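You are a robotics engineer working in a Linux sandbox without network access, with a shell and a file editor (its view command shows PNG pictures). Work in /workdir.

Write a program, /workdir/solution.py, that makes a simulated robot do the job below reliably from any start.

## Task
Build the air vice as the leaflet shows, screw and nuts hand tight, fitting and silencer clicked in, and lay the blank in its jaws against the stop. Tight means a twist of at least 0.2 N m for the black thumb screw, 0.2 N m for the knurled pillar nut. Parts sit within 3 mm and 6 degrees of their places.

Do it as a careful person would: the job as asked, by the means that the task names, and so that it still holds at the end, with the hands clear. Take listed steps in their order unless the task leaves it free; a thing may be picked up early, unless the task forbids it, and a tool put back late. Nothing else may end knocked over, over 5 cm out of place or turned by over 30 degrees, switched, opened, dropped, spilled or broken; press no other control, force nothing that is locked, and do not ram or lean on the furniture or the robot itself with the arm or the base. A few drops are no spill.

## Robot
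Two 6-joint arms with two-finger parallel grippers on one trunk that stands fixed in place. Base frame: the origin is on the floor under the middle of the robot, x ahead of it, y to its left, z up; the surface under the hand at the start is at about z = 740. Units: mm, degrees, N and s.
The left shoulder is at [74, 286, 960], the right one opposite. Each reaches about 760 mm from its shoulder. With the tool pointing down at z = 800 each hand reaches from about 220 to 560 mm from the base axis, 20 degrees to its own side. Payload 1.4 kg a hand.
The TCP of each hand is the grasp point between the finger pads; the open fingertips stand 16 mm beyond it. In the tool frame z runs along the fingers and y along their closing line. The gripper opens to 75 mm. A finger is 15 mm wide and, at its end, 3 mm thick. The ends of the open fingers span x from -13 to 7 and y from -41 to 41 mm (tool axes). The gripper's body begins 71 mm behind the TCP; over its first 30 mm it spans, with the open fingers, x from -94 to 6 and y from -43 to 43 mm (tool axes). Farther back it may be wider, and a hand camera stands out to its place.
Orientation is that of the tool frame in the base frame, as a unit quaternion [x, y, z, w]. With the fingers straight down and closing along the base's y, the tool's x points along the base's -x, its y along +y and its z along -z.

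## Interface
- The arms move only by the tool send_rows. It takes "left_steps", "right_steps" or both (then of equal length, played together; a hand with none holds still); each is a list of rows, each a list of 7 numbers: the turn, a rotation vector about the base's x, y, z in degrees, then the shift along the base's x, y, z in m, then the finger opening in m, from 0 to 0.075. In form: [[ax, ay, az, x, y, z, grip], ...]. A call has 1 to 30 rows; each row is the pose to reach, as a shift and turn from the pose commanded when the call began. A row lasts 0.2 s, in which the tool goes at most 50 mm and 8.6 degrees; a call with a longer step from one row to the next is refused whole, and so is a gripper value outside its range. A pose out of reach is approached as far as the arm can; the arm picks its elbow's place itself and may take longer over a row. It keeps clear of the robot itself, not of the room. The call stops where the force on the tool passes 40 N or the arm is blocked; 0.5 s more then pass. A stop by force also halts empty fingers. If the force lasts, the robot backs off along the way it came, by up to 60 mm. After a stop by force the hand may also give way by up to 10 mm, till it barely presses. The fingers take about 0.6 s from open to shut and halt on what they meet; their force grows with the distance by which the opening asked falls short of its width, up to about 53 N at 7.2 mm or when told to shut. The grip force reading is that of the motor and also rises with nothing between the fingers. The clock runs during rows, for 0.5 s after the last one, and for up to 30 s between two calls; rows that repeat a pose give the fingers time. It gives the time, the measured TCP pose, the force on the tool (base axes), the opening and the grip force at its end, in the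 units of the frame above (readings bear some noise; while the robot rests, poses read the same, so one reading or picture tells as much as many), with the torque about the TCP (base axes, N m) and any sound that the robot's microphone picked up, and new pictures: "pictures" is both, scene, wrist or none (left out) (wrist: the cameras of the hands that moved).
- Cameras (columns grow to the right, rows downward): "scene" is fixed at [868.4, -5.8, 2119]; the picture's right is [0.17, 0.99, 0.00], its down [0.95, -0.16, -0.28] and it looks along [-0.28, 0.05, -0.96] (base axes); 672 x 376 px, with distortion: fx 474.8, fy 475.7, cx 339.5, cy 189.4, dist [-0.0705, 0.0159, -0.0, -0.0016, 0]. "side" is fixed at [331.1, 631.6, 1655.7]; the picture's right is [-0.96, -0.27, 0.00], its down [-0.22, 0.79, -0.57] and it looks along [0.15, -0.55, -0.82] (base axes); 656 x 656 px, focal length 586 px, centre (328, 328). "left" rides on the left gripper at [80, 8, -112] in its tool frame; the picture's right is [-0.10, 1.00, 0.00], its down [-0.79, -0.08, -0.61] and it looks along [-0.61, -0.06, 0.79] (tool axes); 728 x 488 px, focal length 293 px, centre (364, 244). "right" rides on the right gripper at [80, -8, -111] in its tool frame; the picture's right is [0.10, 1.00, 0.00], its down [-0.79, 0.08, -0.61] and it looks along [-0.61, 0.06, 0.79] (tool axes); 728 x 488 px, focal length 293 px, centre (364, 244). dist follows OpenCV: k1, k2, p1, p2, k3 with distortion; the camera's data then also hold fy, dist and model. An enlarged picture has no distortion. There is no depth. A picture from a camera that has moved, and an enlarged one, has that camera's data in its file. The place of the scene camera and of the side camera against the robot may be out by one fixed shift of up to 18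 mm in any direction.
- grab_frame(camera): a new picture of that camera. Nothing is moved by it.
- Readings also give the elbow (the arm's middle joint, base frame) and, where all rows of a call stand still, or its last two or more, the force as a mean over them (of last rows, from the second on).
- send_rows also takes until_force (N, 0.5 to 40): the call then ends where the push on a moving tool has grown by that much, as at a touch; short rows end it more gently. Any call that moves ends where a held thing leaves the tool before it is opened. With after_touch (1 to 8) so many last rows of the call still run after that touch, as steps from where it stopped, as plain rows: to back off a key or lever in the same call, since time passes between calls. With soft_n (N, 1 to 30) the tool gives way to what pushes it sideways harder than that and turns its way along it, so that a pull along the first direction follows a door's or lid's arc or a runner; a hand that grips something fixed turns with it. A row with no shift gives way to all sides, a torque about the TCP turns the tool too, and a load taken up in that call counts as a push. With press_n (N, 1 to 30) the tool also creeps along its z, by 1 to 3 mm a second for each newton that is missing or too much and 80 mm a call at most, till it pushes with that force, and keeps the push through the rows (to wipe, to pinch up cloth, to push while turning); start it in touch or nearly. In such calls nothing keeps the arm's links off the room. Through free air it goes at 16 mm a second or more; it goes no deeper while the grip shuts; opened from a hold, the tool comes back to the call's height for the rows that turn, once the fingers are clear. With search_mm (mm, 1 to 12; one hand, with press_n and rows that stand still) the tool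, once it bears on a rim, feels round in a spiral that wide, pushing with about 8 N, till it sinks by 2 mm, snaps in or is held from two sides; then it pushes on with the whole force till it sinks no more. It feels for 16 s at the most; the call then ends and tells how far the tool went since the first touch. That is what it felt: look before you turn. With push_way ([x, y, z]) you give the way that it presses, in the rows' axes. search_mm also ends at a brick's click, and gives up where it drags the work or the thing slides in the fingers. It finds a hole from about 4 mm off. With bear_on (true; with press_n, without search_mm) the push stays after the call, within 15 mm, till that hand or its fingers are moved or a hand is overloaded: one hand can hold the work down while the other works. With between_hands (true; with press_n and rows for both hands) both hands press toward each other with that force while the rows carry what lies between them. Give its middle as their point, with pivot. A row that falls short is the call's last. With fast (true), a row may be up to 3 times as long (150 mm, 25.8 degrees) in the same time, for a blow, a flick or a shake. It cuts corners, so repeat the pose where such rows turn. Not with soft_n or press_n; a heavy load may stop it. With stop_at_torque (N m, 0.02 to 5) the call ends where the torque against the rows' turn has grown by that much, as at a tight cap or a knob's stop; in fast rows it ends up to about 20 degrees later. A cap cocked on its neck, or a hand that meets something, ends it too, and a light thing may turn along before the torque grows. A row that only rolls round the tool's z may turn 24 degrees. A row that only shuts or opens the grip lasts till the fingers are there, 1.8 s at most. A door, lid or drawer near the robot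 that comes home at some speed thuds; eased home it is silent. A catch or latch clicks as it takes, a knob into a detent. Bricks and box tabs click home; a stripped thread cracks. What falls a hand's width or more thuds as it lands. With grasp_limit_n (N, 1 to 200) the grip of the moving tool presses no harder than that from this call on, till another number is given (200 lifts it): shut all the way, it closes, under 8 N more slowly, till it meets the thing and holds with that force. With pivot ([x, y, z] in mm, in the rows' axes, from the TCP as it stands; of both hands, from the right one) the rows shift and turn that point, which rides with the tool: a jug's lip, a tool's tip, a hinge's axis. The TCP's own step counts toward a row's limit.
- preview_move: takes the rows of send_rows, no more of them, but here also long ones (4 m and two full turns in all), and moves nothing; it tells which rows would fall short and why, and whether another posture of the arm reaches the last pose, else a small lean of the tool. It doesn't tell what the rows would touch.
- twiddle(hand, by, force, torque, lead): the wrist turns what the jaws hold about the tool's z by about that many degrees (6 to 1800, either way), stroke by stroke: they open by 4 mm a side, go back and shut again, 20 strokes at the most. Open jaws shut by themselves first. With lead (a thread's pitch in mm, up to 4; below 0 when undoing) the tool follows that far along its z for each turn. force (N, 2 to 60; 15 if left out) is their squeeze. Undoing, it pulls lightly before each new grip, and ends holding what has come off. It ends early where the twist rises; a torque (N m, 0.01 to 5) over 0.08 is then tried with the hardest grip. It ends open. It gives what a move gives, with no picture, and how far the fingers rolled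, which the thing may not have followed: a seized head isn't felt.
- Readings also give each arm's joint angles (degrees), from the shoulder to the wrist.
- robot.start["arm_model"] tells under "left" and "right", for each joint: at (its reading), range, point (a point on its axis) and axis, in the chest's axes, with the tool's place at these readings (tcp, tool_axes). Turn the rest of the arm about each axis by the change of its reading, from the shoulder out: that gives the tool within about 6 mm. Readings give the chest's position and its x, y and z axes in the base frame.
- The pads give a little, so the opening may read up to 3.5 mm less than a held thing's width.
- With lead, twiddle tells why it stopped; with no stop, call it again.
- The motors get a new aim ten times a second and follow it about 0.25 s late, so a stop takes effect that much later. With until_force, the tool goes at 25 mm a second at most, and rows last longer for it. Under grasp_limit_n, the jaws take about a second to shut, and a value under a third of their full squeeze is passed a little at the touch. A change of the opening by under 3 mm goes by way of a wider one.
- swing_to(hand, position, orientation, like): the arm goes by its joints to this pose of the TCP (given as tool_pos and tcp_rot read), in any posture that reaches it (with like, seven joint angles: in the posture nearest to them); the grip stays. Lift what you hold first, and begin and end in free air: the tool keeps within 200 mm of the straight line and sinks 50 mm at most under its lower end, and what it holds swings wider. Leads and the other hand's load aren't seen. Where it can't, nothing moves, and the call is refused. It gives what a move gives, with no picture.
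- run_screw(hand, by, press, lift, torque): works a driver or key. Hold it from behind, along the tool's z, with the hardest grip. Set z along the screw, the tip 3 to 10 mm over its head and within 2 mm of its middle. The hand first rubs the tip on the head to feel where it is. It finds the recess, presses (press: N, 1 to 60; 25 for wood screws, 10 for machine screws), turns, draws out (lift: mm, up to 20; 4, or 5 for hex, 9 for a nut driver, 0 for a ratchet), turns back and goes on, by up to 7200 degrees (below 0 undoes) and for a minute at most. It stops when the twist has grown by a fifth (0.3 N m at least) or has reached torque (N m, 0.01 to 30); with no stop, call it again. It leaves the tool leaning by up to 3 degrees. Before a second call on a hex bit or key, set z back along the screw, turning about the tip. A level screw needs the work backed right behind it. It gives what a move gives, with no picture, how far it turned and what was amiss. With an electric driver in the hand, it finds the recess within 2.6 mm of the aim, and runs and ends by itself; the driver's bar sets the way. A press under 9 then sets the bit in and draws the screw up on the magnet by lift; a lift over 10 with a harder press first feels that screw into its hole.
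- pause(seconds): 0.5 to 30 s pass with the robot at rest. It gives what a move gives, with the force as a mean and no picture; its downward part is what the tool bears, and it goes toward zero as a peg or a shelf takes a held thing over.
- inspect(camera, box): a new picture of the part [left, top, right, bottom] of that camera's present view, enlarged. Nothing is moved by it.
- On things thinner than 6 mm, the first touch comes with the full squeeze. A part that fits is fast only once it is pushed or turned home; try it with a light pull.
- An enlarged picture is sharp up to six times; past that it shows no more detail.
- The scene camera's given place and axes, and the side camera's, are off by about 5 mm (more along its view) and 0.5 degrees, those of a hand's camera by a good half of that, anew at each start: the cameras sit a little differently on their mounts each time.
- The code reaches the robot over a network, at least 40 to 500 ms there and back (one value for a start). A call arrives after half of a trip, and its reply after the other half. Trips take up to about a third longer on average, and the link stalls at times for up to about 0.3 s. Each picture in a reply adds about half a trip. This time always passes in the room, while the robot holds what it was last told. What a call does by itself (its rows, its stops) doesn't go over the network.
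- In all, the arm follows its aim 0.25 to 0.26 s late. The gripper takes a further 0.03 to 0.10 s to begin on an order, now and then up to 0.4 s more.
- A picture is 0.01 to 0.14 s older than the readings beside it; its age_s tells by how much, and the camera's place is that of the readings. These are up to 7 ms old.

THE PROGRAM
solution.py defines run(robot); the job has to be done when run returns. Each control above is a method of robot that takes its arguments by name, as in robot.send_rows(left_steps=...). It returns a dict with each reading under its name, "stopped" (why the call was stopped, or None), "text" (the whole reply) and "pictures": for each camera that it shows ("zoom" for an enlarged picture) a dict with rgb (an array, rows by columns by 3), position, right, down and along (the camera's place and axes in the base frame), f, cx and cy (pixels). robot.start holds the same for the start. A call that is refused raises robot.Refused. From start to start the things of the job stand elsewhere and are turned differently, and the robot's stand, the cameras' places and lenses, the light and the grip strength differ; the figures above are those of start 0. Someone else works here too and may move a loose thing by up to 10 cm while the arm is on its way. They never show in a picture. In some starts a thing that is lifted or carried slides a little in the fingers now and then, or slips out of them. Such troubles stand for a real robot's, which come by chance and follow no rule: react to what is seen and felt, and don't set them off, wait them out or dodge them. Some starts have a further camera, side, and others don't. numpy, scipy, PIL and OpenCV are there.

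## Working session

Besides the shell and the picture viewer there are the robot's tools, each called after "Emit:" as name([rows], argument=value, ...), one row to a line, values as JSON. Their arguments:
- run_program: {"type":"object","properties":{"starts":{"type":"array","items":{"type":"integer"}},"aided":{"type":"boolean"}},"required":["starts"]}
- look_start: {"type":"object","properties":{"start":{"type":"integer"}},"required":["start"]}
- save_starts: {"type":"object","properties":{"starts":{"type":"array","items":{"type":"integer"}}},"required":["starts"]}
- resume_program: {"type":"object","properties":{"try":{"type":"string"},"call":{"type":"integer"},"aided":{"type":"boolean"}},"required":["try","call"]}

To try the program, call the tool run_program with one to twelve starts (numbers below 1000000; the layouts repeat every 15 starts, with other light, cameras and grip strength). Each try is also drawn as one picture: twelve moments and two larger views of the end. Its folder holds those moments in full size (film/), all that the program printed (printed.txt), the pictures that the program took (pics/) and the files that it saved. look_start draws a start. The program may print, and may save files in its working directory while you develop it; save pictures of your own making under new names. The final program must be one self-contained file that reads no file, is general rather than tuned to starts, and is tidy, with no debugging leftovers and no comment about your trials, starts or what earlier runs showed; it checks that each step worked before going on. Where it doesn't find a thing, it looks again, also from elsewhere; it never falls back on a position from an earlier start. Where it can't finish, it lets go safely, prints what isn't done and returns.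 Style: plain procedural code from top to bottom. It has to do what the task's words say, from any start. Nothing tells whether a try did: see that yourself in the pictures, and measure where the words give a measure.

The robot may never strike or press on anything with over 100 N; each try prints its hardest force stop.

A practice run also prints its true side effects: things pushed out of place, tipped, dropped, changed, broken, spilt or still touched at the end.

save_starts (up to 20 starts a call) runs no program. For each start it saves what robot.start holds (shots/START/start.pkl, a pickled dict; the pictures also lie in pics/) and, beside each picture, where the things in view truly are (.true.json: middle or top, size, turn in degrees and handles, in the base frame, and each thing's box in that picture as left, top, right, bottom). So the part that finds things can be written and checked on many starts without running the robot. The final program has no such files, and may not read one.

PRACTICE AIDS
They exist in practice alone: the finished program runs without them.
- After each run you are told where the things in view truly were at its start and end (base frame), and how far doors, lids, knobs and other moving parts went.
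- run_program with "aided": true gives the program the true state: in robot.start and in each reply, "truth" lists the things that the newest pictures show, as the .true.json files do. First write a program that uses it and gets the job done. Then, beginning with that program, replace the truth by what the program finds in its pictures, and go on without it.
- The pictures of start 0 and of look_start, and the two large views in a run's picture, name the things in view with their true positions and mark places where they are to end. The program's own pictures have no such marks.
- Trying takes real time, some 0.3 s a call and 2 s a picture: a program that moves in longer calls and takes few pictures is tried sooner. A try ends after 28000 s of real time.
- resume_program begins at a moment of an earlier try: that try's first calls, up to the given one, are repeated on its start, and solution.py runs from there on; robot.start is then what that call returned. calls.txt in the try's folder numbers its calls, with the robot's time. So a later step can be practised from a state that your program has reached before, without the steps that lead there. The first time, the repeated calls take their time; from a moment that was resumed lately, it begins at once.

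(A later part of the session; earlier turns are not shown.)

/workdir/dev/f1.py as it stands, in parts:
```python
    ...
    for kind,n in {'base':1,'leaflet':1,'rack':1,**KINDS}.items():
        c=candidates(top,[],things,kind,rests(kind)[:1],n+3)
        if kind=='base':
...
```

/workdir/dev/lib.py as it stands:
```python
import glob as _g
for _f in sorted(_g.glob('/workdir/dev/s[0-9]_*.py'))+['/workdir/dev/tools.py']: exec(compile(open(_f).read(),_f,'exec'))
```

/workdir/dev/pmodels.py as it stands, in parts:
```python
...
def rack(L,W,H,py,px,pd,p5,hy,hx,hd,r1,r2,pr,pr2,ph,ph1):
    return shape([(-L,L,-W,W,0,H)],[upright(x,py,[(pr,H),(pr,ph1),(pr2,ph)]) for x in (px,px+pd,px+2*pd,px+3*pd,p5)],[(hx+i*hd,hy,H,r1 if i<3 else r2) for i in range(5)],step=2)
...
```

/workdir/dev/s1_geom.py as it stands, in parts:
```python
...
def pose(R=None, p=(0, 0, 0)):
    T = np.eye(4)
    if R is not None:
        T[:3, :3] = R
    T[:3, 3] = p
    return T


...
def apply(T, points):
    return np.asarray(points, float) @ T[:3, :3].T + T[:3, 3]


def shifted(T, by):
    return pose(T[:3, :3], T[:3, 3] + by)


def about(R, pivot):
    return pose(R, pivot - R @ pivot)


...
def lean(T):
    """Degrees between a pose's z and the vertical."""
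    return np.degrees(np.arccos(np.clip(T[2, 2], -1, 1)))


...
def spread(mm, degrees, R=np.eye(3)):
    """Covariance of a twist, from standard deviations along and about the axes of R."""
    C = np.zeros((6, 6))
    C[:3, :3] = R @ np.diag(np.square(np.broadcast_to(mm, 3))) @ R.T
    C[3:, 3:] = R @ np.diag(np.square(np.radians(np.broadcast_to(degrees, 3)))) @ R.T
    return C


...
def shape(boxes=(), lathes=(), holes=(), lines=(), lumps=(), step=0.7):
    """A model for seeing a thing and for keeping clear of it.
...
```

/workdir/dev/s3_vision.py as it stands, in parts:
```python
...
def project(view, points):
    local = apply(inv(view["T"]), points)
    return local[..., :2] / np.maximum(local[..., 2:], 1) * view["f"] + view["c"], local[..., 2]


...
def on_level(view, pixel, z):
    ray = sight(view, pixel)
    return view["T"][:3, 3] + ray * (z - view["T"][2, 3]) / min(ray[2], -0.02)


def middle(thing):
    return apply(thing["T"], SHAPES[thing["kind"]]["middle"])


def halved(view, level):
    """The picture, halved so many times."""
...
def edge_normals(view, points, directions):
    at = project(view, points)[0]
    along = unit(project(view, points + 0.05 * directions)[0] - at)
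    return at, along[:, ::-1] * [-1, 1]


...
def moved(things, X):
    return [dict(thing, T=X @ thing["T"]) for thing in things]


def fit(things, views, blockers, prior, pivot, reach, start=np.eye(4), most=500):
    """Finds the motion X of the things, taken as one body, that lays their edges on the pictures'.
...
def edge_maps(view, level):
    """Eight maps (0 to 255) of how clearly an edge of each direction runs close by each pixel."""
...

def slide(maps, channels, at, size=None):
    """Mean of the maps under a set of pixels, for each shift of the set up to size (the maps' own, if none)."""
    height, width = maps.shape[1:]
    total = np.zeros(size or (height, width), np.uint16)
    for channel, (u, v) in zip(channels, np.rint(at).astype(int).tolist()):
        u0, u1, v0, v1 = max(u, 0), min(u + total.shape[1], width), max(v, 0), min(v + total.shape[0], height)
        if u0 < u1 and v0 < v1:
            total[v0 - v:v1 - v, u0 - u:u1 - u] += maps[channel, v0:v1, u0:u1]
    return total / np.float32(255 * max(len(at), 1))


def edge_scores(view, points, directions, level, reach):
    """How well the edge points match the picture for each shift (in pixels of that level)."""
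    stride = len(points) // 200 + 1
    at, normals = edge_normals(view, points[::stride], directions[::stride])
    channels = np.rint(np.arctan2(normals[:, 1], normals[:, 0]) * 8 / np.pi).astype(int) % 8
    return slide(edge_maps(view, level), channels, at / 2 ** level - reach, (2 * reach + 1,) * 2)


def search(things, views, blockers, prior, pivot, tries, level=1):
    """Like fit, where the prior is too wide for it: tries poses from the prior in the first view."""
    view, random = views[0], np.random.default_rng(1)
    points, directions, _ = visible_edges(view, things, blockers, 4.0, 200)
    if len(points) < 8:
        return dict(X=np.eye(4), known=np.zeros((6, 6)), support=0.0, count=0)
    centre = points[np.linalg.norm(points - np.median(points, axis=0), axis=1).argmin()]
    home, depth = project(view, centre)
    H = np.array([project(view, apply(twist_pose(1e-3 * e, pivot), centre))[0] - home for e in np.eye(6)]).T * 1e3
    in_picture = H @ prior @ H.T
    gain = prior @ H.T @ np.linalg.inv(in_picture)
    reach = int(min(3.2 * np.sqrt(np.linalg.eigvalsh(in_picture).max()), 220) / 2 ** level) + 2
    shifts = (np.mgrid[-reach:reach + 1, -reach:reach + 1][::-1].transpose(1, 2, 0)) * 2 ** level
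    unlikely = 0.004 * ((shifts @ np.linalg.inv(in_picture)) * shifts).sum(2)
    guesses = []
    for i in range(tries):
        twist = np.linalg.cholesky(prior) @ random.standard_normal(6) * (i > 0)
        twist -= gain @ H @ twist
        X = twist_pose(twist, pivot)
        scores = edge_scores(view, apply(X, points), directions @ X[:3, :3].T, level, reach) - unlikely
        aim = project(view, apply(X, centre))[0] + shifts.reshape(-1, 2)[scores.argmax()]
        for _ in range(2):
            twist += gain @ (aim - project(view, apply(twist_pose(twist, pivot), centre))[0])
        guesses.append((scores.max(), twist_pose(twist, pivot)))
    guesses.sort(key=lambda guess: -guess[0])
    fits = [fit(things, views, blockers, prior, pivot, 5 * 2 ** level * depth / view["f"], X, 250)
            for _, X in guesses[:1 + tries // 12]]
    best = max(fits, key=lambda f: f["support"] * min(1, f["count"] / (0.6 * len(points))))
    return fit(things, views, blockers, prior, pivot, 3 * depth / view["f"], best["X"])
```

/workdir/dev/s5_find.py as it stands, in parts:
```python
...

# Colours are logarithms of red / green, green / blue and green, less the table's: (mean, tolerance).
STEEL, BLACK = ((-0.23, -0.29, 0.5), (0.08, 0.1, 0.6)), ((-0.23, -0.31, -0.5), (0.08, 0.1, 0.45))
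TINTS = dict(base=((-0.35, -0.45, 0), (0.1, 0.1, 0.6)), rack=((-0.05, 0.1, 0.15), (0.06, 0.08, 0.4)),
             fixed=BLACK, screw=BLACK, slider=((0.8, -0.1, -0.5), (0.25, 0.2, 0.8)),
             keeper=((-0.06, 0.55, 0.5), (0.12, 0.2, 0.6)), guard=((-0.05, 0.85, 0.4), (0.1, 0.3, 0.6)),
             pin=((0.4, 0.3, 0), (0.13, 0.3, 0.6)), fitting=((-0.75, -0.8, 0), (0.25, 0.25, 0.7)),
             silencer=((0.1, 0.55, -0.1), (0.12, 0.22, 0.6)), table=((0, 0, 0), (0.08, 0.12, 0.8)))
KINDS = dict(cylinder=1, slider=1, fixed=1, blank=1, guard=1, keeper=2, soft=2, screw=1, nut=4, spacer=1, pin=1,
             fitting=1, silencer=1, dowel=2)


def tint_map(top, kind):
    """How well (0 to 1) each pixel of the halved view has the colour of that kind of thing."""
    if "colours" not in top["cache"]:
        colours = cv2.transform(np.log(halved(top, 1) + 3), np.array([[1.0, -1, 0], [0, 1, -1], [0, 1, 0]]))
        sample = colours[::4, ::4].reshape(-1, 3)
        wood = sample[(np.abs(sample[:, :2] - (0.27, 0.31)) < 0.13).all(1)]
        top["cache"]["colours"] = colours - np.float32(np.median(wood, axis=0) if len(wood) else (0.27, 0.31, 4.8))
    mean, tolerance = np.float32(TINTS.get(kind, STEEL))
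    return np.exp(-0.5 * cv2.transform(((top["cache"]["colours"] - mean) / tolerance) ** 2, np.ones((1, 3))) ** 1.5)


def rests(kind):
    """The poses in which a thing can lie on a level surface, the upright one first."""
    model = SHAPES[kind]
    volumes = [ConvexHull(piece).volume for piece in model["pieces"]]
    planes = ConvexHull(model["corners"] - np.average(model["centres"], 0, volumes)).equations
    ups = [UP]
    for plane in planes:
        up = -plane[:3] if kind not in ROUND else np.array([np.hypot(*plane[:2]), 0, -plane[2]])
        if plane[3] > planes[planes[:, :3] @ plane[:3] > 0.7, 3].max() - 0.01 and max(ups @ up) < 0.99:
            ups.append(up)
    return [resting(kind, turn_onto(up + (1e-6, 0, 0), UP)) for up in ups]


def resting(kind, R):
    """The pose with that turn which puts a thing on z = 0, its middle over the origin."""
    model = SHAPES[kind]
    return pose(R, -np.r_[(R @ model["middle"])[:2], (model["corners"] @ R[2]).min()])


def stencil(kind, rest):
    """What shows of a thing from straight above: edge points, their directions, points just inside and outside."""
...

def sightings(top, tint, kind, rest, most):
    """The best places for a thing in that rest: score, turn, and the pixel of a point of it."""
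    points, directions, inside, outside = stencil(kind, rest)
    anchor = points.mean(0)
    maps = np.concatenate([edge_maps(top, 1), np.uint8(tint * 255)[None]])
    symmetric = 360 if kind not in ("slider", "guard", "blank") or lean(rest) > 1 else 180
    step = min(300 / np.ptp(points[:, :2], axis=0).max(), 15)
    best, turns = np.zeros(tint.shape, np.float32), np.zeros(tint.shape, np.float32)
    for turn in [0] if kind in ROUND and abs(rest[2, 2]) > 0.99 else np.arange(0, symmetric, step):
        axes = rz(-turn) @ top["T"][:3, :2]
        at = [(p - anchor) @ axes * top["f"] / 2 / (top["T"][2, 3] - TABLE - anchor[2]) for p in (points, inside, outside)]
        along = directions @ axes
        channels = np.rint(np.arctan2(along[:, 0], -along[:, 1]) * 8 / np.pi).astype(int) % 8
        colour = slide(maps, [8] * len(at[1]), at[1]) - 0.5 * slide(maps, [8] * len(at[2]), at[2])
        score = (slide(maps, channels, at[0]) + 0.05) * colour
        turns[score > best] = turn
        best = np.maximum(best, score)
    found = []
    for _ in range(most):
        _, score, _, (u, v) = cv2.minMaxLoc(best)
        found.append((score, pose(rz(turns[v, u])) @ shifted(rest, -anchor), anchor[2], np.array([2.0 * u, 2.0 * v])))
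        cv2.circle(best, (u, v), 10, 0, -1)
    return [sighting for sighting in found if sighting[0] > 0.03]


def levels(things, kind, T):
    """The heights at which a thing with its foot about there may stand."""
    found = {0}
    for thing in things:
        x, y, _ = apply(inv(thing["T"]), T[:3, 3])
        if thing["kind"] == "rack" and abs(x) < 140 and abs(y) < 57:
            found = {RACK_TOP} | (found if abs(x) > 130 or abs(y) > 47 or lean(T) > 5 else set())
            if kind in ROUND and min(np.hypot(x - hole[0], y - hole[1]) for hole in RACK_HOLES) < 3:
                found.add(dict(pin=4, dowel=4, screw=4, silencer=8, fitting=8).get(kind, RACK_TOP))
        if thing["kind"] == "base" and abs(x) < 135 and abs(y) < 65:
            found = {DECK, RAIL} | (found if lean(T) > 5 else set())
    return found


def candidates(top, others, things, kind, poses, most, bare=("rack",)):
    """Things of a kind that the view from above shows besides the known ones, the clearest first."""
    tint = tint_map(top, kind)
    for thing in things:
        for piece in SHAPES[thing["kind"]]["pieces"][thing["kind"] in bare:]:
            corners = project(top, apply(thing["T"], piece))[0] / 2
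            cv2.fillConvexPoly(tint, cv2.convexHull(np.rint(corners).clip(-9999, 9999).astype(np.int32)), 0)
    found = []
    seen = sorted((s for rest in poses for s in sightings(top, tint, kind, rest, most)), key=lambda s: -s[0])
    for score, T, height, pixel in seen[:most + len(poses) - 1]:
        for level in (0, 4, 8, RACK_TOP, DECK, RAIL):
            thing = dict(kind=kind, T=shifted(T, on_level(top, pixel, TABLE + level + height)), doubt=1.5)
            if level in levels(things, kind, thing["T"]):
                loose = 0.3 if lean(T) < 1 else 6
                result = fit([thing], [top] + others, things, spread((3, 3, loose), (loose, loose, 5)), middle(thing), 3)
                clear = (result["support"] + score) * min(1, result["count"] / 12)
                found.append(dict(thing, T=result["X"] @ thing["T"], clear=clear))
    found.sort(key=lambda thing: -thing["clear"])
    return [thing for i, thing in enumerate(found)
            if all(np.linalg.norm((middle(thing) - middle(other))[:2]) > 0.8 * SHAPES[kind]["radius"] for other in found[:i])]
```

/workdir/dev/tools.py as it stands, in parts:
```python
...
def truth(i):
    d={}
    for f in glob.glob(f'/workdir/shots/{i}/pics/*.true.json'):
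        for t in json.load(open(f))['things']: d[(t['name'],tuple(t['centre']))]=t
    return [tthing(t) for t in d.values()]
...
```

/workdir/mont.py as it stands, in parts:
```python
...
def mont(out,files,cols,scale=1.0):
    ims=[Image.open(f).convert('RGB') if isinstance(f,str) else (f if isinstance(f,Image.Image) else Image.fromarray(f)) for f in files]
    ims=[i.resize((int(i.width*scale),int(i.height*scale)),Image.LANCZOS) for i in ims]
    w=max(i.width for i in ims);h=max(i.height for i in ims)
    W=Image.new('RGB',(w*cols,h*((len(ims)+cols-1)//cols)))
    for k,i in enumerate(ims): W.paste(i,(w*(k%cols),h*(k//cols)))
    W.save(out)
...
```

View /workdir/v/m.png

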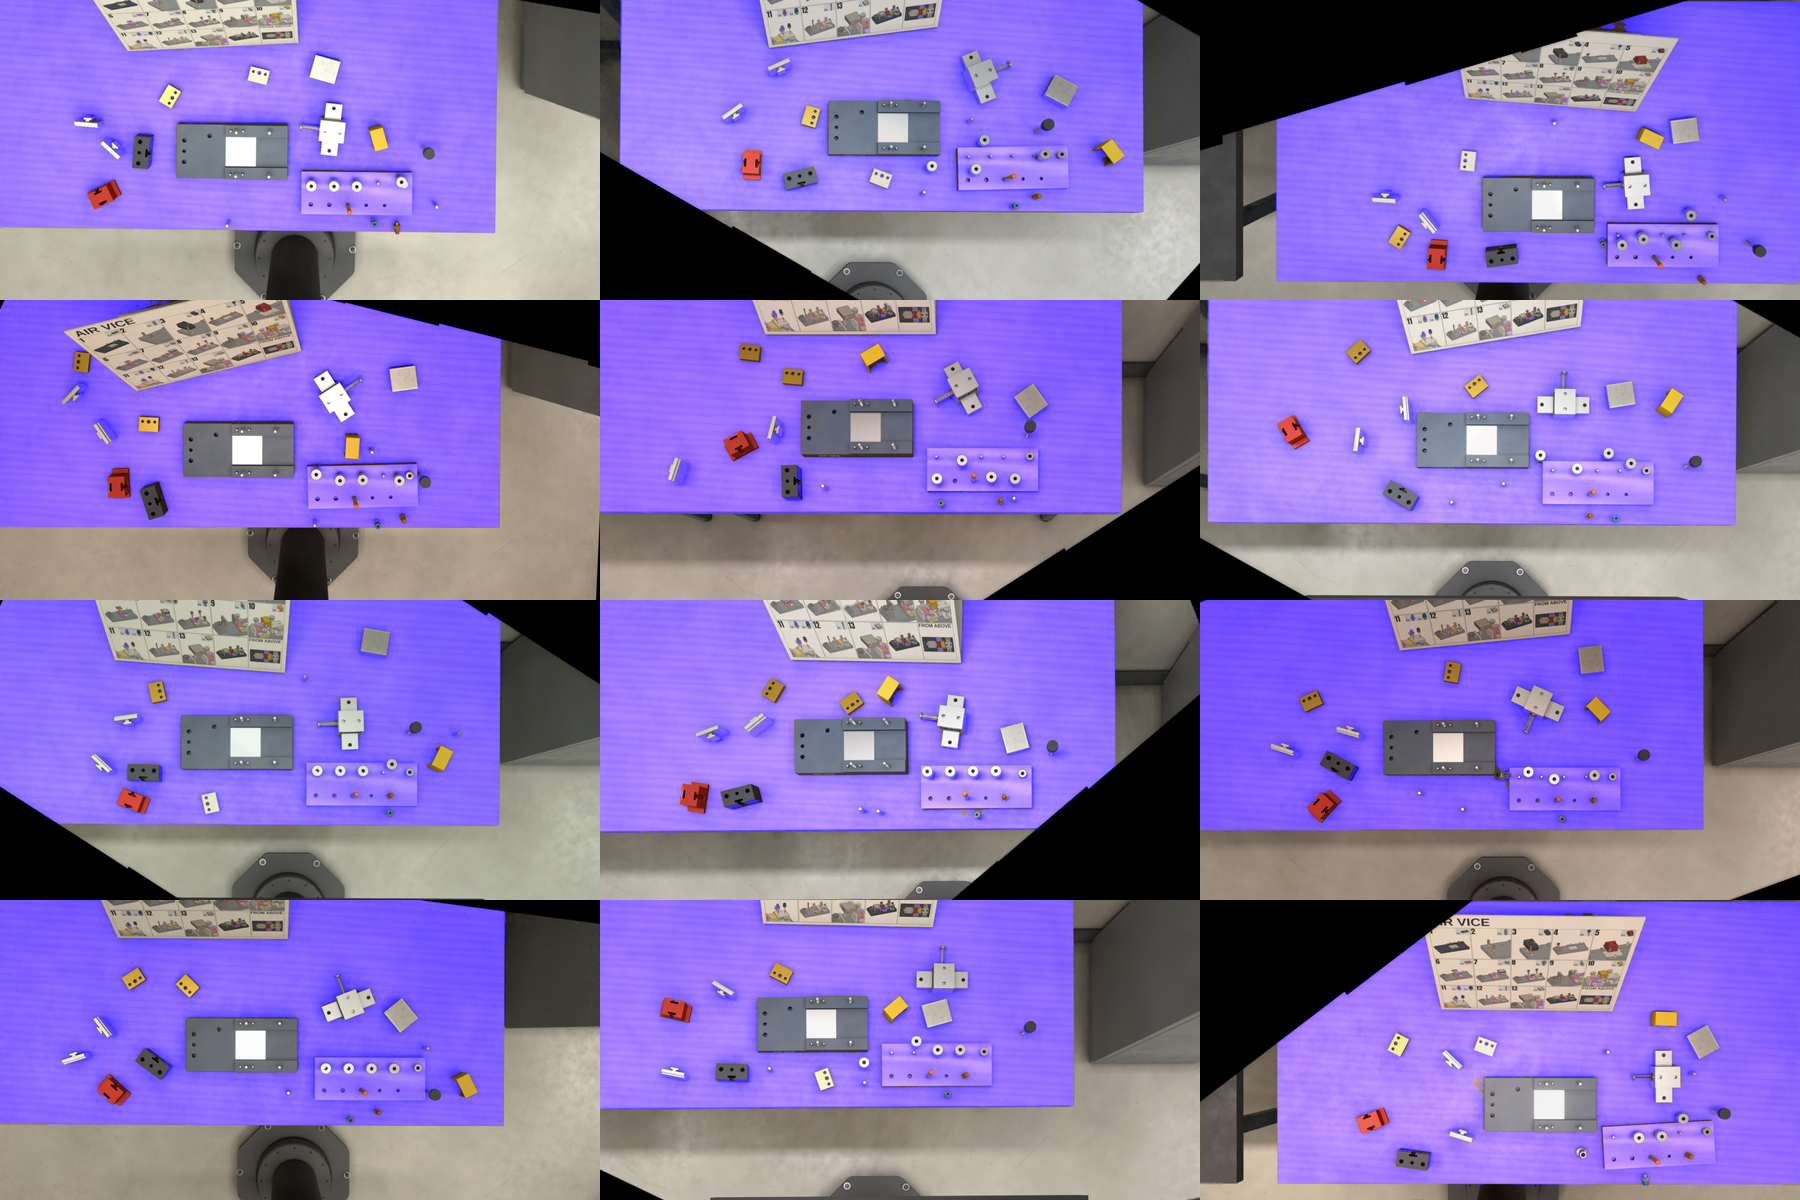

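```bash
cd /workdir/dev && python - <<'E'
s=open('s5_find.py').read()
a=s.index('# Colours are'); b=s.index('def rests')
s=s[:a]+'''# Colours are logarithms of red / green, green / blue and green, less the table's: (mean, tolerance).
STEEL, BLACK = ((-0.23, -0.29, 0.5), (0.08, 0.1, 0.6)), ((-0.23, -0.31, -0.5), (0.08, 0.1, 0.45))
TINTS = dict(base=((-0.33, -0.42, 0), (0.12, 0.12, 0.5)), rack=((-0.05, 0.1, 0.15), (0.06, 0.08, 0.4)),
             fixed=BLACK, screw=BLACK, slider=((0.8, -0.1, -0.5), (0.35, 0.25, 0.9)),
             keeper=((-0.1, 0.4, 0.5), (0.16, 0.45, 0.7)), guard=((-0.05, 0.85, 0.4), (0.13, 0.3, 0.6)),
             pin=((0.4, 0.3, 0), (0.15, 0.3, 0.6)), fitting=((-0.75, -0.8, 0), (0.25, 0.25, 0.7)),
             silencer=((0.1, 0.55, -0.1), (0.12, 0.25, 0.7)), table=((0, 0, 0), (0.08, 0.12, 0.8)))
KINDS = dict(cylinder=1, slider=1, fixed=1, blank=1, guard=1, keeper=2, soft=2, screw=1, nut=4, spacer=1, pin=1,
             fitting=1, silencer=1, dowel=2)


def tint_map(top, kind):
    """How well (0 to 1) each pixel of the halved view has the colour of that kind of thing."""
    if "colours" not in top["cache"]:
        colours = cv2.transform(np.log(halved(top, 1) + 3), np.array([[1.0, -1, 0], [0, 1, -1], [0, 1, 0]]))
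        sample = colours[::4, ::4].reshape(-1, 3)
        wood = sample[(np.abs(sample[:, :2] - (0.28, 0.33)) < (0.14, 0.15)).all(1)]
        top["cache"]["colours"] = colours - np.float32(np.median(wood, axis=0) if len(wood) else (0.27, 0.31, 4.8))
    mean, tolerance = np.float32(TINTS.get(kind, STEEL))
    odd = cv2.transform(np.square((top["cache"]["colours"] - mean) / tolerance), np.ones((1, 3)))
    return np.exp(-0.5 * odd * np.sqrt(odd))


def table_top(top):
    """The corners of the table, as far as the view shows it."""
    wood = cv2.morphologyEx(np.uint8(tint_map(top, "table") > 0.3), cv2.MORPH_OPEN, np.ones((9, 9)))
    rim = max(cv2.findContours(wood, cv2.RETR_EXTERNAL, cv2.CHAIN_APPROX_SIMPLE)[0], key=cv2.contourArea)
    return np.array([on_level(top, 2.0 * pixel, TABLE) for pixel in cv2.convexHull(rim)[:, 0]])


def paint(mask, pixels, value):
    cv2.fillConvexPoly(mask, cv2.convexHull(np.rint(pixels).clip(-9999, 9999).astype(np.int32)), value)
    return mask


def unexplained(top, table, things):
    """1 where the halved view shows the table or the rack with none of the known things on it."""
    mask = paint(np.zeros(halved(top, 1).shape[:2], np.uint8), project(top, table)[0] / 2, 1)
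    mask = cv2.dilate(mask, np.ones((31, 31))) * cv2.erode(np.uint8(halved(top, 1)[..., 1] > 0), np.ones((7, 7)))
    for thing in things:
        for piece in SHAPES[thing["kind"]]["pieces"] if thing["kind"] != "rack" else ():
            paint(mask, project(top, apply(thing["T"], piece))[0] / 2, 0)
    return mask


'''+s[b:]
a=s.index('def sightings'); b=s.index('def levels')
s=s[:a]+'''def sightings(top, tint, kind, rest, most):
    """The best places for a thing in that rest: score, turn, and the height and pixel of a point of it."""
    points, directions, inside, outside = stencil(kind, rest)
    anchor, extent = points.mean(0), np.ptp(points[:, :2], axis=0)
    maps = np.concatenate([edge_maps(top, 1), np.uint8(tint * 255)[None]]).ravel()
    likely = cv2.blur(tint, (int(0.6 * extent.min()) + 6,) * 2)
    stride = 1 if extent.max() < 40 else 2
    spots = np.arange(tint.size).reshape(tint.shape)[::stride, ::stride].ravel()
    spots = np.sort(spots[np.argsort(-likely.ravel()[spots])[:9000]])

    def mean_under(channels, offsets):
        u, v = np.rint(offsets @ axes * top["f"] / 2 / (top["T"][2, 3] - TABLE - anchor[2])).astype(int).T
        under = maps.take((channels * tint.size + v * tint.shape[1] + u)[:, None] + spots, mode="clip")
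        return under.sum(0, dtype=np.uint16) / (255 * max(len(u), 1))

    best, turns = np.zeros(len(spots)), np.zeros(len(spots))
    for turn in [0] if kind in ROUND and abs(rest[2, 2]) > 0.99 else np.arange(0, 360, min(300 / extent.max(), 15)):
        axes = rz(-turn) @ top["T"][:3, :2]
        along = directions @ axes
        edges = mean_under(np.rint(np.arctan2(along[:, 0], -along[:, 1]) * 8 / np.pi).astype(int) % 8, points - anchor)
        score = (edges + 0.05) * (mean_under(8, inside - anchor) - 0.5 * mean_under(8, outside - anchor))
        turns[score > best] = turn
        best = np.maximum(best, score)
    found, pixels = [], np.c_[spots % tint.shape[1], spots // tint.shape[1]] * 2.0
    while len(found) < most and best.max() > 0.03:
        i = best.argmax()
        found.append((best[i], pose(rz(turns[i])) @ shifted(rest, -anchor), anchor[2], pixels[i]))
        best[np.linalg.norm(pixels - pixels[i], axis=1) < 20] = 0
    return found


'''+s[b:]
a=s.index('def candidates')
s=s[:a]+'''def candidates(top, others, free, things, kind, poses, most):
    """Things of a kind that the view from above shows in its free parts, the clearest first."""
    tint = tint_map(top, kind)
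    if kind != "rack":
        tint = np.maximum(tint, 0.4 * (tint_map(top, "table") < 0.1))
    seen = sorted((s for rest in poses for s in sightings(top, np.float32(tint * free), kind, rest, most)),
                  key=lambda s: -s[0])
    found = []
    for score, T, height, pixel in seen[:most + len(poses) - 1]:
        for level, turn in itertools.product((0, 4, 8, RACK_TOP, DECK, RAIL), LOOK_ALIKE.get(kind, [0])):
            thing = dict(kind=kind, T=shifted(T, on_level(top, pixel, TABLE + level + height)), doubt=1.5)
            thing["T"] = about(rz(turn), middle(thing)) @ thing["T"]
            if level in levels(things, kind, thing["T"]):
                loose = 0.3 if lean(T) < 1 else 6
                prior = spread((3, 3, 15 if kind == "base" else loose), (loose, loose, 5))
                result = fit([thing], [top] + others, things, prior, middle(thing), 3)
                clear = (result["support"] + score) * min(1, result["count"] / 12)
                found.append(dict(thing, T=result["X"] @ thing["T"], clear=clear))
    found.sort(key=lambda thing: -thing["clear"])
    return [thing for i, thing in enumerate(found)
            if all(np.linalg.norm((middle(thing) - middle(other))[:2]) > 0.8 * SHAPES[kind]["radius"] for other in found[:i])]
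'''
s=s.replace('''

def tint_map''','''LOOK_ALIKE = dict(keeper=[0, 180], fixed=[0, 180], blank=[0, 90])


def tint_map''',1).replace('dowel=2)\nLOOK','dowel=2)\nLOOK')
open('s5_find.py','w').write(s)
s=open('s3_vision.py').read()
a=s.index('def slide'); b=s.index('def search')
s=s[:a]+'''def edge_scores(view, points, directions, level, reach):
    """How well the edge points match the picture for each shift (in pixels of that level)."""
    stride = len(points) // 200 + 1
    at, normals = edge_normals(view, points[::stride], directions[::stride])
    channels = np.rint(np.arctan2(normals[:, 1], normals[:, 0]) * 8 / np.pi).astype(int) % 8
    maps, total = edge_maps(view, level), np.zeros((2 * reach + 1,) * 2, np.uint16)
    for channel, (u, v) in zip(channels, np.rint(at / 2 ** level - reach).astype(int).tolist()):
        u0, u1, v0, v1 = max(u, 0), min(u + len(total), maps.shape[2]), max(v, 0), min(v + len(total), maps.shape[1])
        if u0 < u1 and v0 < v1:
            total[v0 - v:v1 - v, u0 - u:u1 - u] += maps[channel, v0:v1, u0:u1]
    return total / (255 * len(at))


'''+s[b:]
open('s3_vision.py','w').write(s)
s=open('f1.py').read()
s=s.replace("out=[]\n","out=[]; tb=table_top(top)\n").replace("candidates(top,[],things","candidates(top,[],unexplained(top,tb,things),things")
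open('f1.py','w').write(s)
E
export OMP_NUM_THREADS=1; (python f1.py 0 1 2 3 4 5 > a.txt & python f1.py 6 7 8 9 10 11 > b.txt; wait); cat a.txt b.txt
```

```text
0 7 s; dz -14.9; base 1.40|; leaflet 1.11|1.09; rack 1.03|; cylinder 1.17|; slider 0.92|; fixed 1.35|0.48; blank 1.53|; guard 1.46|0.98; keeper 0.68,0.50|0.46 ERR 342 13 ERR 436 120; soft 1.21,1.19|0.76; screw 1.72|0.52; nut 1.41,0.71,0.56,0.55|0.54 ERR 215 90 ERR 161 90 ERR 107 90; spacer 0.74|0.65; pin 1.51|0.65; fitting 1.55|0.62; silencer 0.72|0.69; dowel 0.73,0.54|0.38 ERR 557 156 ERR 604 3
1 7 s; dz -7.9; base 1.45|; leaflet 1.33|; rack 0.95|; cylinder 0.98|0.43; slider 1.25|; fixed 1.26|0.61; blank 1.50|0.77; guard 1.41|0.82; keeper 1.44| ERR 230 -86; soft 1.21,1.17|0.71; screw 1.72|0.50; nut 0.58,0.47,0.47,0.47|0.44 ERR 410 64 ERR 467 47 ERR 427 50; spacer 0.64|0.59; pin 1.49|0.61; fitting 1.62|0.72; silencer 1.19|0.69; dowel 0.79,0.68|0.63 ERR 485 53 ERR 381 -40
2 5 s; dz -8.3; base 1.38|; leaflet 1.09|; rack 1.16|; cylinder 0.64|0.64 ERR 370 81; slider 0.78|; fixed 1.42|; blank 1.48|0.95; guard 0.90|0.82 ERR 647 83; keeper 0.71,0.65| ERR 527 31 ERR 397 -174; soft 1.37,1.18|0.73; screw 1.72|0.61; nut 0.71,0.54,0.53,0.48|0.42 ERR 96 -4 ERR 81 90 ERR 134 -101; spacer 0.63|0.55; pin 1.30|0.79; fitting 1.52|0.78; silencer 1.17|0.82; dowel 0.85,0.74|0.72 ERR 264 -79 ERR 197 -47
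3 6 s; dz -0.4; base 1.40|; leaflet 1.11|; rack 1.03|; cylinder 0.58|0.56 ERR 216 72; slider 0.63| ERR 3 -3; fixed 1.41|; blank 1.45|0.76; guard 1.46|0.89; keeper 1.45,1.30|; soft 1.31,1.29|0.92; screw 1.65|0.66 ERR 6 -3; nut 0.78,0.75,0.74,0.73|0.69 ERR 355 -20 ERR 385 89 ERR 406 89; spacer 0.68|0.64; pin 1.51|0.59; fitting 1.51|0.63; silencer 1.33|0.73; dowel 0.87,0.86|0.84 ERR 580 56 ERR 554 -116
4 6 s; dz -12.2; base 1.38|; leaflet 1.49|; rack 1.02|; cylinder 1.14|; slider 0.88|; fixed 1.34|; blank 1.62|; guard 1.43|0.90; keeper 1.32,1.26|0.57; soft 1.23,1.07|0.56; screw 1.70|0.98; nut 1.62,1.55,1.54,1.39|0.76; spacer 1.67|0.46; pin 1.47|0.72; fitting 1.34|0.61; silencer 1.23|0.64; dowel 0.48,0.45|0.44 ERR 711 12 ERR 250 -172
5 5 s; dz -18.0; base 1.45|; leaflet 1.48|; rack 1.03|; cylinder 1.27|; slider 0.81|; fixed 1.33|0.45; blank 1.61|; guard 1.57|0.81; keeper 1.44,1.33|; soft 1.31,1.20|; screw 1.69|0.45; nut 1.67,1.66,1.65,1.64|0.37; spacer 1.69|0.37; pin 1.28|0.56; fitting 1.51|0.40; silencer 1.25|0.46; dowel 0.43,0.32|0.25 ERR 580 -73 ERR 701 139
6 7 s; dz -9.9; base 1.44|; leaflet 1.25|; rack 0.92|; cylinder 1.24|0.61; slider 0.93|; fixed 1.36|; blank 1.65|0.93; guard 1.60|0.77; keeper 0.68,0.64|0.60 ERR 436 77 ERR 258 -103; soft 1.35,0.78|0.77 ERR 125 -51; screw 1.80|0.60; nut 0.76,0.71,0.62,0.59|0.50 ERR 354 90 ERR 371 90 ERR 396 90; spacer 0.67|0.66; pin 1.42|0.54; fitting 1.54|0.67; silencer 1.26|0.60; dowel 0.64,0.64|0.52 ERR 236 -126 ERR 618 -71
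7 6 s; dz -8.6; base 1.39|; leaflet 0.28|; rack 0.17|-0.14; cylinder 1.20|0.52; slider 0.70| ERR 10 0; fixed 1.33|; blank 1.67|0.89; guard 0.72|0.71 ERR 211 39; keeper 0.59,0.57|0.54 ERR 467 -149 ERR 304 55; soft 1.26,1.14|0.70; screw 1.73|0.72; nut 1.61,1.58,1.57,1.57|0.79 ERR 5 89; spacer 1.63|0.80; pin 1.21|0.63; fitting 0.72|0.70; silencer 1.40|0.79; dowel 0.97,0.76|0.62 ERR 501 47 ERR 506 31
8 5 s; dz -11.1; base 1.47|; leaflet 1.34|1.30; rack 1.00|; cylinder 1.26|; slider 1.05|; fixed 1.37|; blank 1.58|; guard 1.62|0.96; keeper 1.42,1.41|; soft 1.43,1.24|0.77; screw 1.78|1.05; nut 1.56,0.42,0.31,0.29|0.26 ERR 215 75 ERR 157 -3 ERR 96 -144; spacer 0.45|0.36; pin 1.29|0.70; fitting 1.60|0.91; silencer 1.26|0.75; dowel 0.63,0.47|0.42 ERR 132 -72 ERR 204 -159
9 5 s; dz -7.2; base 1.50|; leaflet 1.31|; rack 0.90|; cylinder 1.38|0.48; slider 0.88|; fixed 1.36|0.86; blank 1.65|1.04; guard 1.51|0.88; keeper 1.46,1.45|; soft 1.30,1.25|0.79; screw 1.68|0.70; nut 0.69,0.68,0.62,0.62|0.56 ERR 381 90 ERR 400 90 ERR 425 90; spacer 0.63|0.63; pin 1.49|0.51; fitting 1.58|0.77; silencer 1.28|0.58; dowel 0.65,0.65|0.62 ERR 439 70 ERR 383 -34
10 5 s; dz -7.2; base 1.41|; leaflet 1.55|; rack 1.02|; cylinder 1.23|; slider 1.12|; fixed 1.29|; blank 1.68|; guard 1.53|0.86; keeper 1.43,0.76| ERR 165 71; soft 1.31,1.26|0.42; screw 1.82|0.97; nut 1.65,1.64,1.57,1.53|0.28; spacer 1.69|0.25; pin 1.50|0.74; fitting 1.58|0.51; silencer 1.30|0.46; dowel 0.36,0.35|0.32 ERR 640 50 ERR 407 -77
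11 5 s; dz -8.7; base 1.23|; leaflet 1.16|; rack 1.09|; cylinder 0.54|0.51 ERR 418 -92; slider 0.91|0.55; fixed 1.36|0.64; blank 1.57|0.90; guard 1.59|; keeper 0.75,0.60| ERR 564 120 ERR 374 -157; soft 0.60,0.60|0.57 ERR 378 -142 ERR 466 11; screw 1.72|0.61; nut 0.61,0.61,0.52,0.50|0.46 ERR 496 -90 ERR 500 87 ERR 513 87; spacer 0.58|0.58; pin 1.55|0.70; fitting 0.96|0.82; silencer 1.23|0.75; dowel 0.73,0.70|0.70 ERR 141 -59 ERR 81 87
```

```bash
cd /workdir/dev && python - <<'E'
s=open('s5_find.py').read()
s=s.replace('''    likely = cv2.blur(tint, (int(0.6 * extent.min()) + 6,) * 2)
    stride = 1 if extent.max() < 40 else 2
    spots = np.arange(tint.size).reshape(tint.shape)[::stride, ::stride].ravel()
    spots = np.sort(spots[np.argsort(-likely.ravel()[spots])[:9000]])
''','''    likely = cv2.blur(tint, (int(0.5 * extent.min()) + 4,) * 2) * top["table"] > (0.4 if extent.min() > 100 else 0.1)
    stride = 1 if extent.max() < 40 else 2
    spots = np.ravel_multi_index(np.array(np.nonzero(likely[::stride, ::stride])) * stride, tint.shape)
''').replace("best.max() > 0.03","best.max(initial=0) > 0.03")
a=s.index('def table_top'); b=s.index('def rests')
s=s[:a]+'''def paint(mask, pixels, value):
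    cv2.fillConvexPoly(mask, cv2.convexHull(np.rint(pixels).clip(-9999, 9999).astype(np.int32)), value)
    return mask


def table_top(top):
    """Marks in the view where things on the table may show, and gives the table's corners."""
    wood = cv2.morphologyEx(np.uint8(tint_map(top, "table") > 0.3), cv2.MORPH_OPEN, np.ones((9, 9)))
    rim = max(cv2.findContours(wood, cv2.RETR_EXTERNAL, cv2.CHAIN_APPROX_SIMPLE)[0], key=cv2.contourArea)
    top["table"] = cv2.dilate(paint(0 * wood, rim, 1), np.ones((31, 31)))
    return np.array([on_level(top, 2.0 * pixel, TABLE) for pixel in cv2.convexHull(rim)[:, 0]])


def unexplained(top, things):
    """1 where the halved view shows none of the known things, or only the rack."""
    mask = cv2.erode(np.uint8(halved(top, 1)[..., 1] > 0), np.ones((7, 7)))
    for thing in things:
        for piece in SHAPES[thing["kind"]]["pieces"] if thing["kind"] != "rack" else ():
            paint(mask, project(top, apply(thing["T"], piece))[0] / 2, 0)
    return mask


'''+s[b:]
s=s.replace("def candidates(top, others, free, things","def candidates(top, others, things").replace("shows in its free parts","shows besides the known ones").replace('''    seen = sorted((s for rest in poses for s in sightings(top, np.float32(tint * free), kind, rest, most)),
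                  key=lambda s: -s[0])
''','''    tint = np.float32(tint * unexplained(top, things))
    seen = sorted((s for rest in poses for s in sightings(top, tint, kind, rest, most)), key=lambda s: -s[0])
''')
open('s5_find.py','w').write(s)
s=open('f1.py').read()
s=s.replace("unexplained(top,tb,things),","")
open('f1.py','w').write(s)
E
export OMP_NUM_THREADS=1; (python f1.py 0 1 2 3 4 5 > a.txt & python f1.py 6 7 8 9 10 11 > b.txt; wait); cat a.txt b.txt
```

```text
0 12 s; dz -14.9; base 1.40|; leaflet 1.42|1.36; rack 0.95|; cylinder 1.17|0.48; slider 0.92|; fixed 1.35|0.51; blank 1.53|1.01; guard 1.46|0.90; keeper 1.23,1.05|0.63; soft 1.21,1.19|0.76; screw 1.72|0.98; nut 1.68,1.58,1.51,1.41|0.80; spacer 0.82|0.76; pin 1.43|0.79; fitting 1.55|0.71; silencer 0.72|0.70; dowel 1.57,1.51|0.88
1 10 s; dz -7.9; base 1.45|; leaflet 1.51|1.36; rack 0.95|; cylinder 0.98|0.32; slider 1.25|; fixed 1.26|0.43; blank 1.50|; guard 1.41|0.82; keeper 1.44,1.17|; soft 1.21,1.17|0.48; screw 1.72|1.00; nut 1.64,1.64,1.59,1.55|0.48; spacer 1.68|0.84; pin 1.49|0.84; fitting 1.62|0.69; silencer 1.31|0.78; dowel 1.50,1.37|0.91
2 12 s; dz -8.3; base 1.38|; leaflet 1.25|; rack 1.16|; cylinder 1.17|0.59; slider 0.78|; fixed 1.42|; blank 1.48|0.91; guard 1.51|0.90; keeper 1.48,0.65| ERR 254 154; soft 1.37,1.18|0.72; screw 1.72|0.94; nut 1.69,1.68,1.66,1.64|0.79; spacer 1.70|0.92; pin 1.30|0.82; fitting 1.52|0.73; silencer 0.80|0.68; dowel 1.35,0.88|0.84 ERR 274 -47
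3 8 s; dz -0.4; base 1.40|; leaflet 1.50|1.44; rack 0.93|; cylinder 0.38|0.32 ERR 347 57; slider 0.63| ERR 3 -3; fixed 1.41|0.47; blank 1.45|0.92; guard 1.46|0.97; keeper 1.45,1.30|; soft 1.31,1.29|0.44; screw 1.65|0.94 ERR 6 -3; nut 1.61,1.59,1.59,1.43|0.82; spacer 1.64|0.89; pin 1.51|0.90; fitting 0.80|0.69; silencer 1.40|0.75; dowel 1.39,1.25|0.89
4 8 s; dz -12.2; base 1.38|; leaflet 1.49|; rack 0.63|; cylinder 1.14|; slider 0.88|; fixed 1.34|; blank 1.62|; guard 1.43|0.90; keeper 1.32,1.26|0.66; soft 1.23,1.07|0.59; screw 1.70|0.98; nut 1.62,1.55,1.54,1.38|0.76; spacer 1.67|0.91; pin 1.34|0.85; fitting 1.34|0.98; silencer 1.23|0.83; dowel 1.51,1.24|1.03
5 8 s; dz -18.0; base 1.45|; leaflet 1.39|; rack 0.76|; cylinder 1.27|; slider 0.81|; fixed 1.33|0.45; blank 1.61|; guard 1.57|0.81; keeper 1.44,1.33|; soft 1.31,1.20|; screw 1.69|0.96; nut 1.67,1.66,1.65,1.61|0.66; spacer 1.70|0.93; pin 1.28|0.92; fitting 1.51|0.98; silencer 1.25|0.88; dowel 1.59,1.57|1.12
6 8 s; dz -9.9; base 1.44|; leaflet 1.57|1.41; rack 0.60|; cylinder 1.24|; slider 0.93|; fixed 1.36|0.35; blank 1.65|; guard 1.60|0.87; keeper 1.42,1.04|; soft 1.35,1.20|0.39; screw 1.80|1.03; nut 1.59,1.55,1.49,1.42|0.61; spacer 1.69|0.96; pin 1.42|0.79; fitting 1.54|0.99; silencer 1.26|0.86; dowel 1.57,1.50|0.88
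7 10 s; dz -8.6; base 1.39|; leaflet 1.54|; rack |; cylinder 1.22|; slider 0.70| ERR 10 0; fixed 1.33|; blank 1.67|; guard 1.26|0.86; keeper 1.35,1.27|; soft 1.26,1.14|; screw 1.73|0.96; nut 1.61,1.58,1.57,1.57|0.68 ERR 5 89; spacer 1.63|0.89; pin 1.21|0.91; fitting 1.14|1.06; silencer 1.40|0.86; dowel 1.62,1.61|0.71
8 9 s; dz -11.1; base 1.47|; leaflet 1.61|1.44; rack 0.50|; cylinder 1.26|0.31; slider 1.05|; fixed 1.37|; blank 1.58|; guard 1.62|0.96; keeper 1.42,1.41|; soft 1.43,1.24|0.48; screw 1.78|1.05; nut 1.56,1.40,1.27,0.60|0.59 ERR 60 75; spacer 0.98|0.77; pin 1.29|1.06; fitting 1.60|0.66; silencer 0.93|0.86; dowel 1.28,1.15|1.07
9 7 s; dz -7.2; base 1.50|; leaflet 1.57|1.43; rack 0.87|; cylinder 1.38|0.32; slider 0.88|; fixed 1.36|0.48; blank 1.65|; guard 1.51|0.88; keeper 1.46,1.45|; soft 1.30,1.25|0.48; screw 1.68|1.06; nut 1.60,1.52,1.36,1.21|0.64; spacer 1.69|0.87; pin 1.45|0.84; fitting 1.58|0.86; silencer 1.28|0.98; dowel 1.60,1.29|0.65
10 7 s; dz -7.2; base 1.41|; leaflet 1.55|; rack 1.02|; cylinder 1.23|; slider 1.12|; fixed 1.29|; blank 1.68|; guard 1.53|0.86; keeper 1.43,1.16|0.76; soft 1.31,1.26|0.39; screw 1.82|0.97; nut 1.65,1.64,1.57,1.53|0.69; spacer 1.69|0.98; pin 1.50|0.92; fitting 1.58|1.02; silencer 1.30|0.85; dowel 1.50,1.47|1.09
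11 12 s; dz -8.7; base 1.23|; leaflet 1.47|; rack 1.09|; cylinder 1.26|; slider 0.91|0.55; fixed 1.36|0.61; blank 1.57|0.78; guard 1.59|0.84; keeper 1.19,1.15|0.75; soft 1.18,1.13|0.63; screw 1.72|0.89; nut 1.68,1.66,1.64,1.26|0.68; spacer 1.71|0.63; pin 1.55|0.81; fitting 0.96|0.77; silencer 1.25|0.78; dowel 1.52,1.26|0.83
```

```bash
cd /workdir/dev && cat > f2.py <<'E'
from lib import *
TOPS=pickle.load(open('TOPS.pkl','rb')); ims=[]
for a in sys.argv[1:]:
    i,k=a.split(':'); i=int(i); top=TOPS[i]; im=cv2.imread(f'../v/s{i}.png')[...,::-1]
    for t in moved(truth(i),top['X']):
        if t['kind']==k:
            u,v=project(top,middle(t))[0]; r=int(max(SHAPES[k]['radius']*2,60))
            for I in (top['image'],im): ims.append(cv2.resize(cv2.getRectSubPix(np.ascontiguousarray(I),(2*r,2*r),(u,v)),(300,300),interpolation=cv2.INTER_CUBIC))
mont('../v/m.png',ims,6,1)
E
python f2.py 3:slider 7:slider 5:slider 3:cylinder 2:keeper 2:dowel 2:slider
```

```text
(no output)
```

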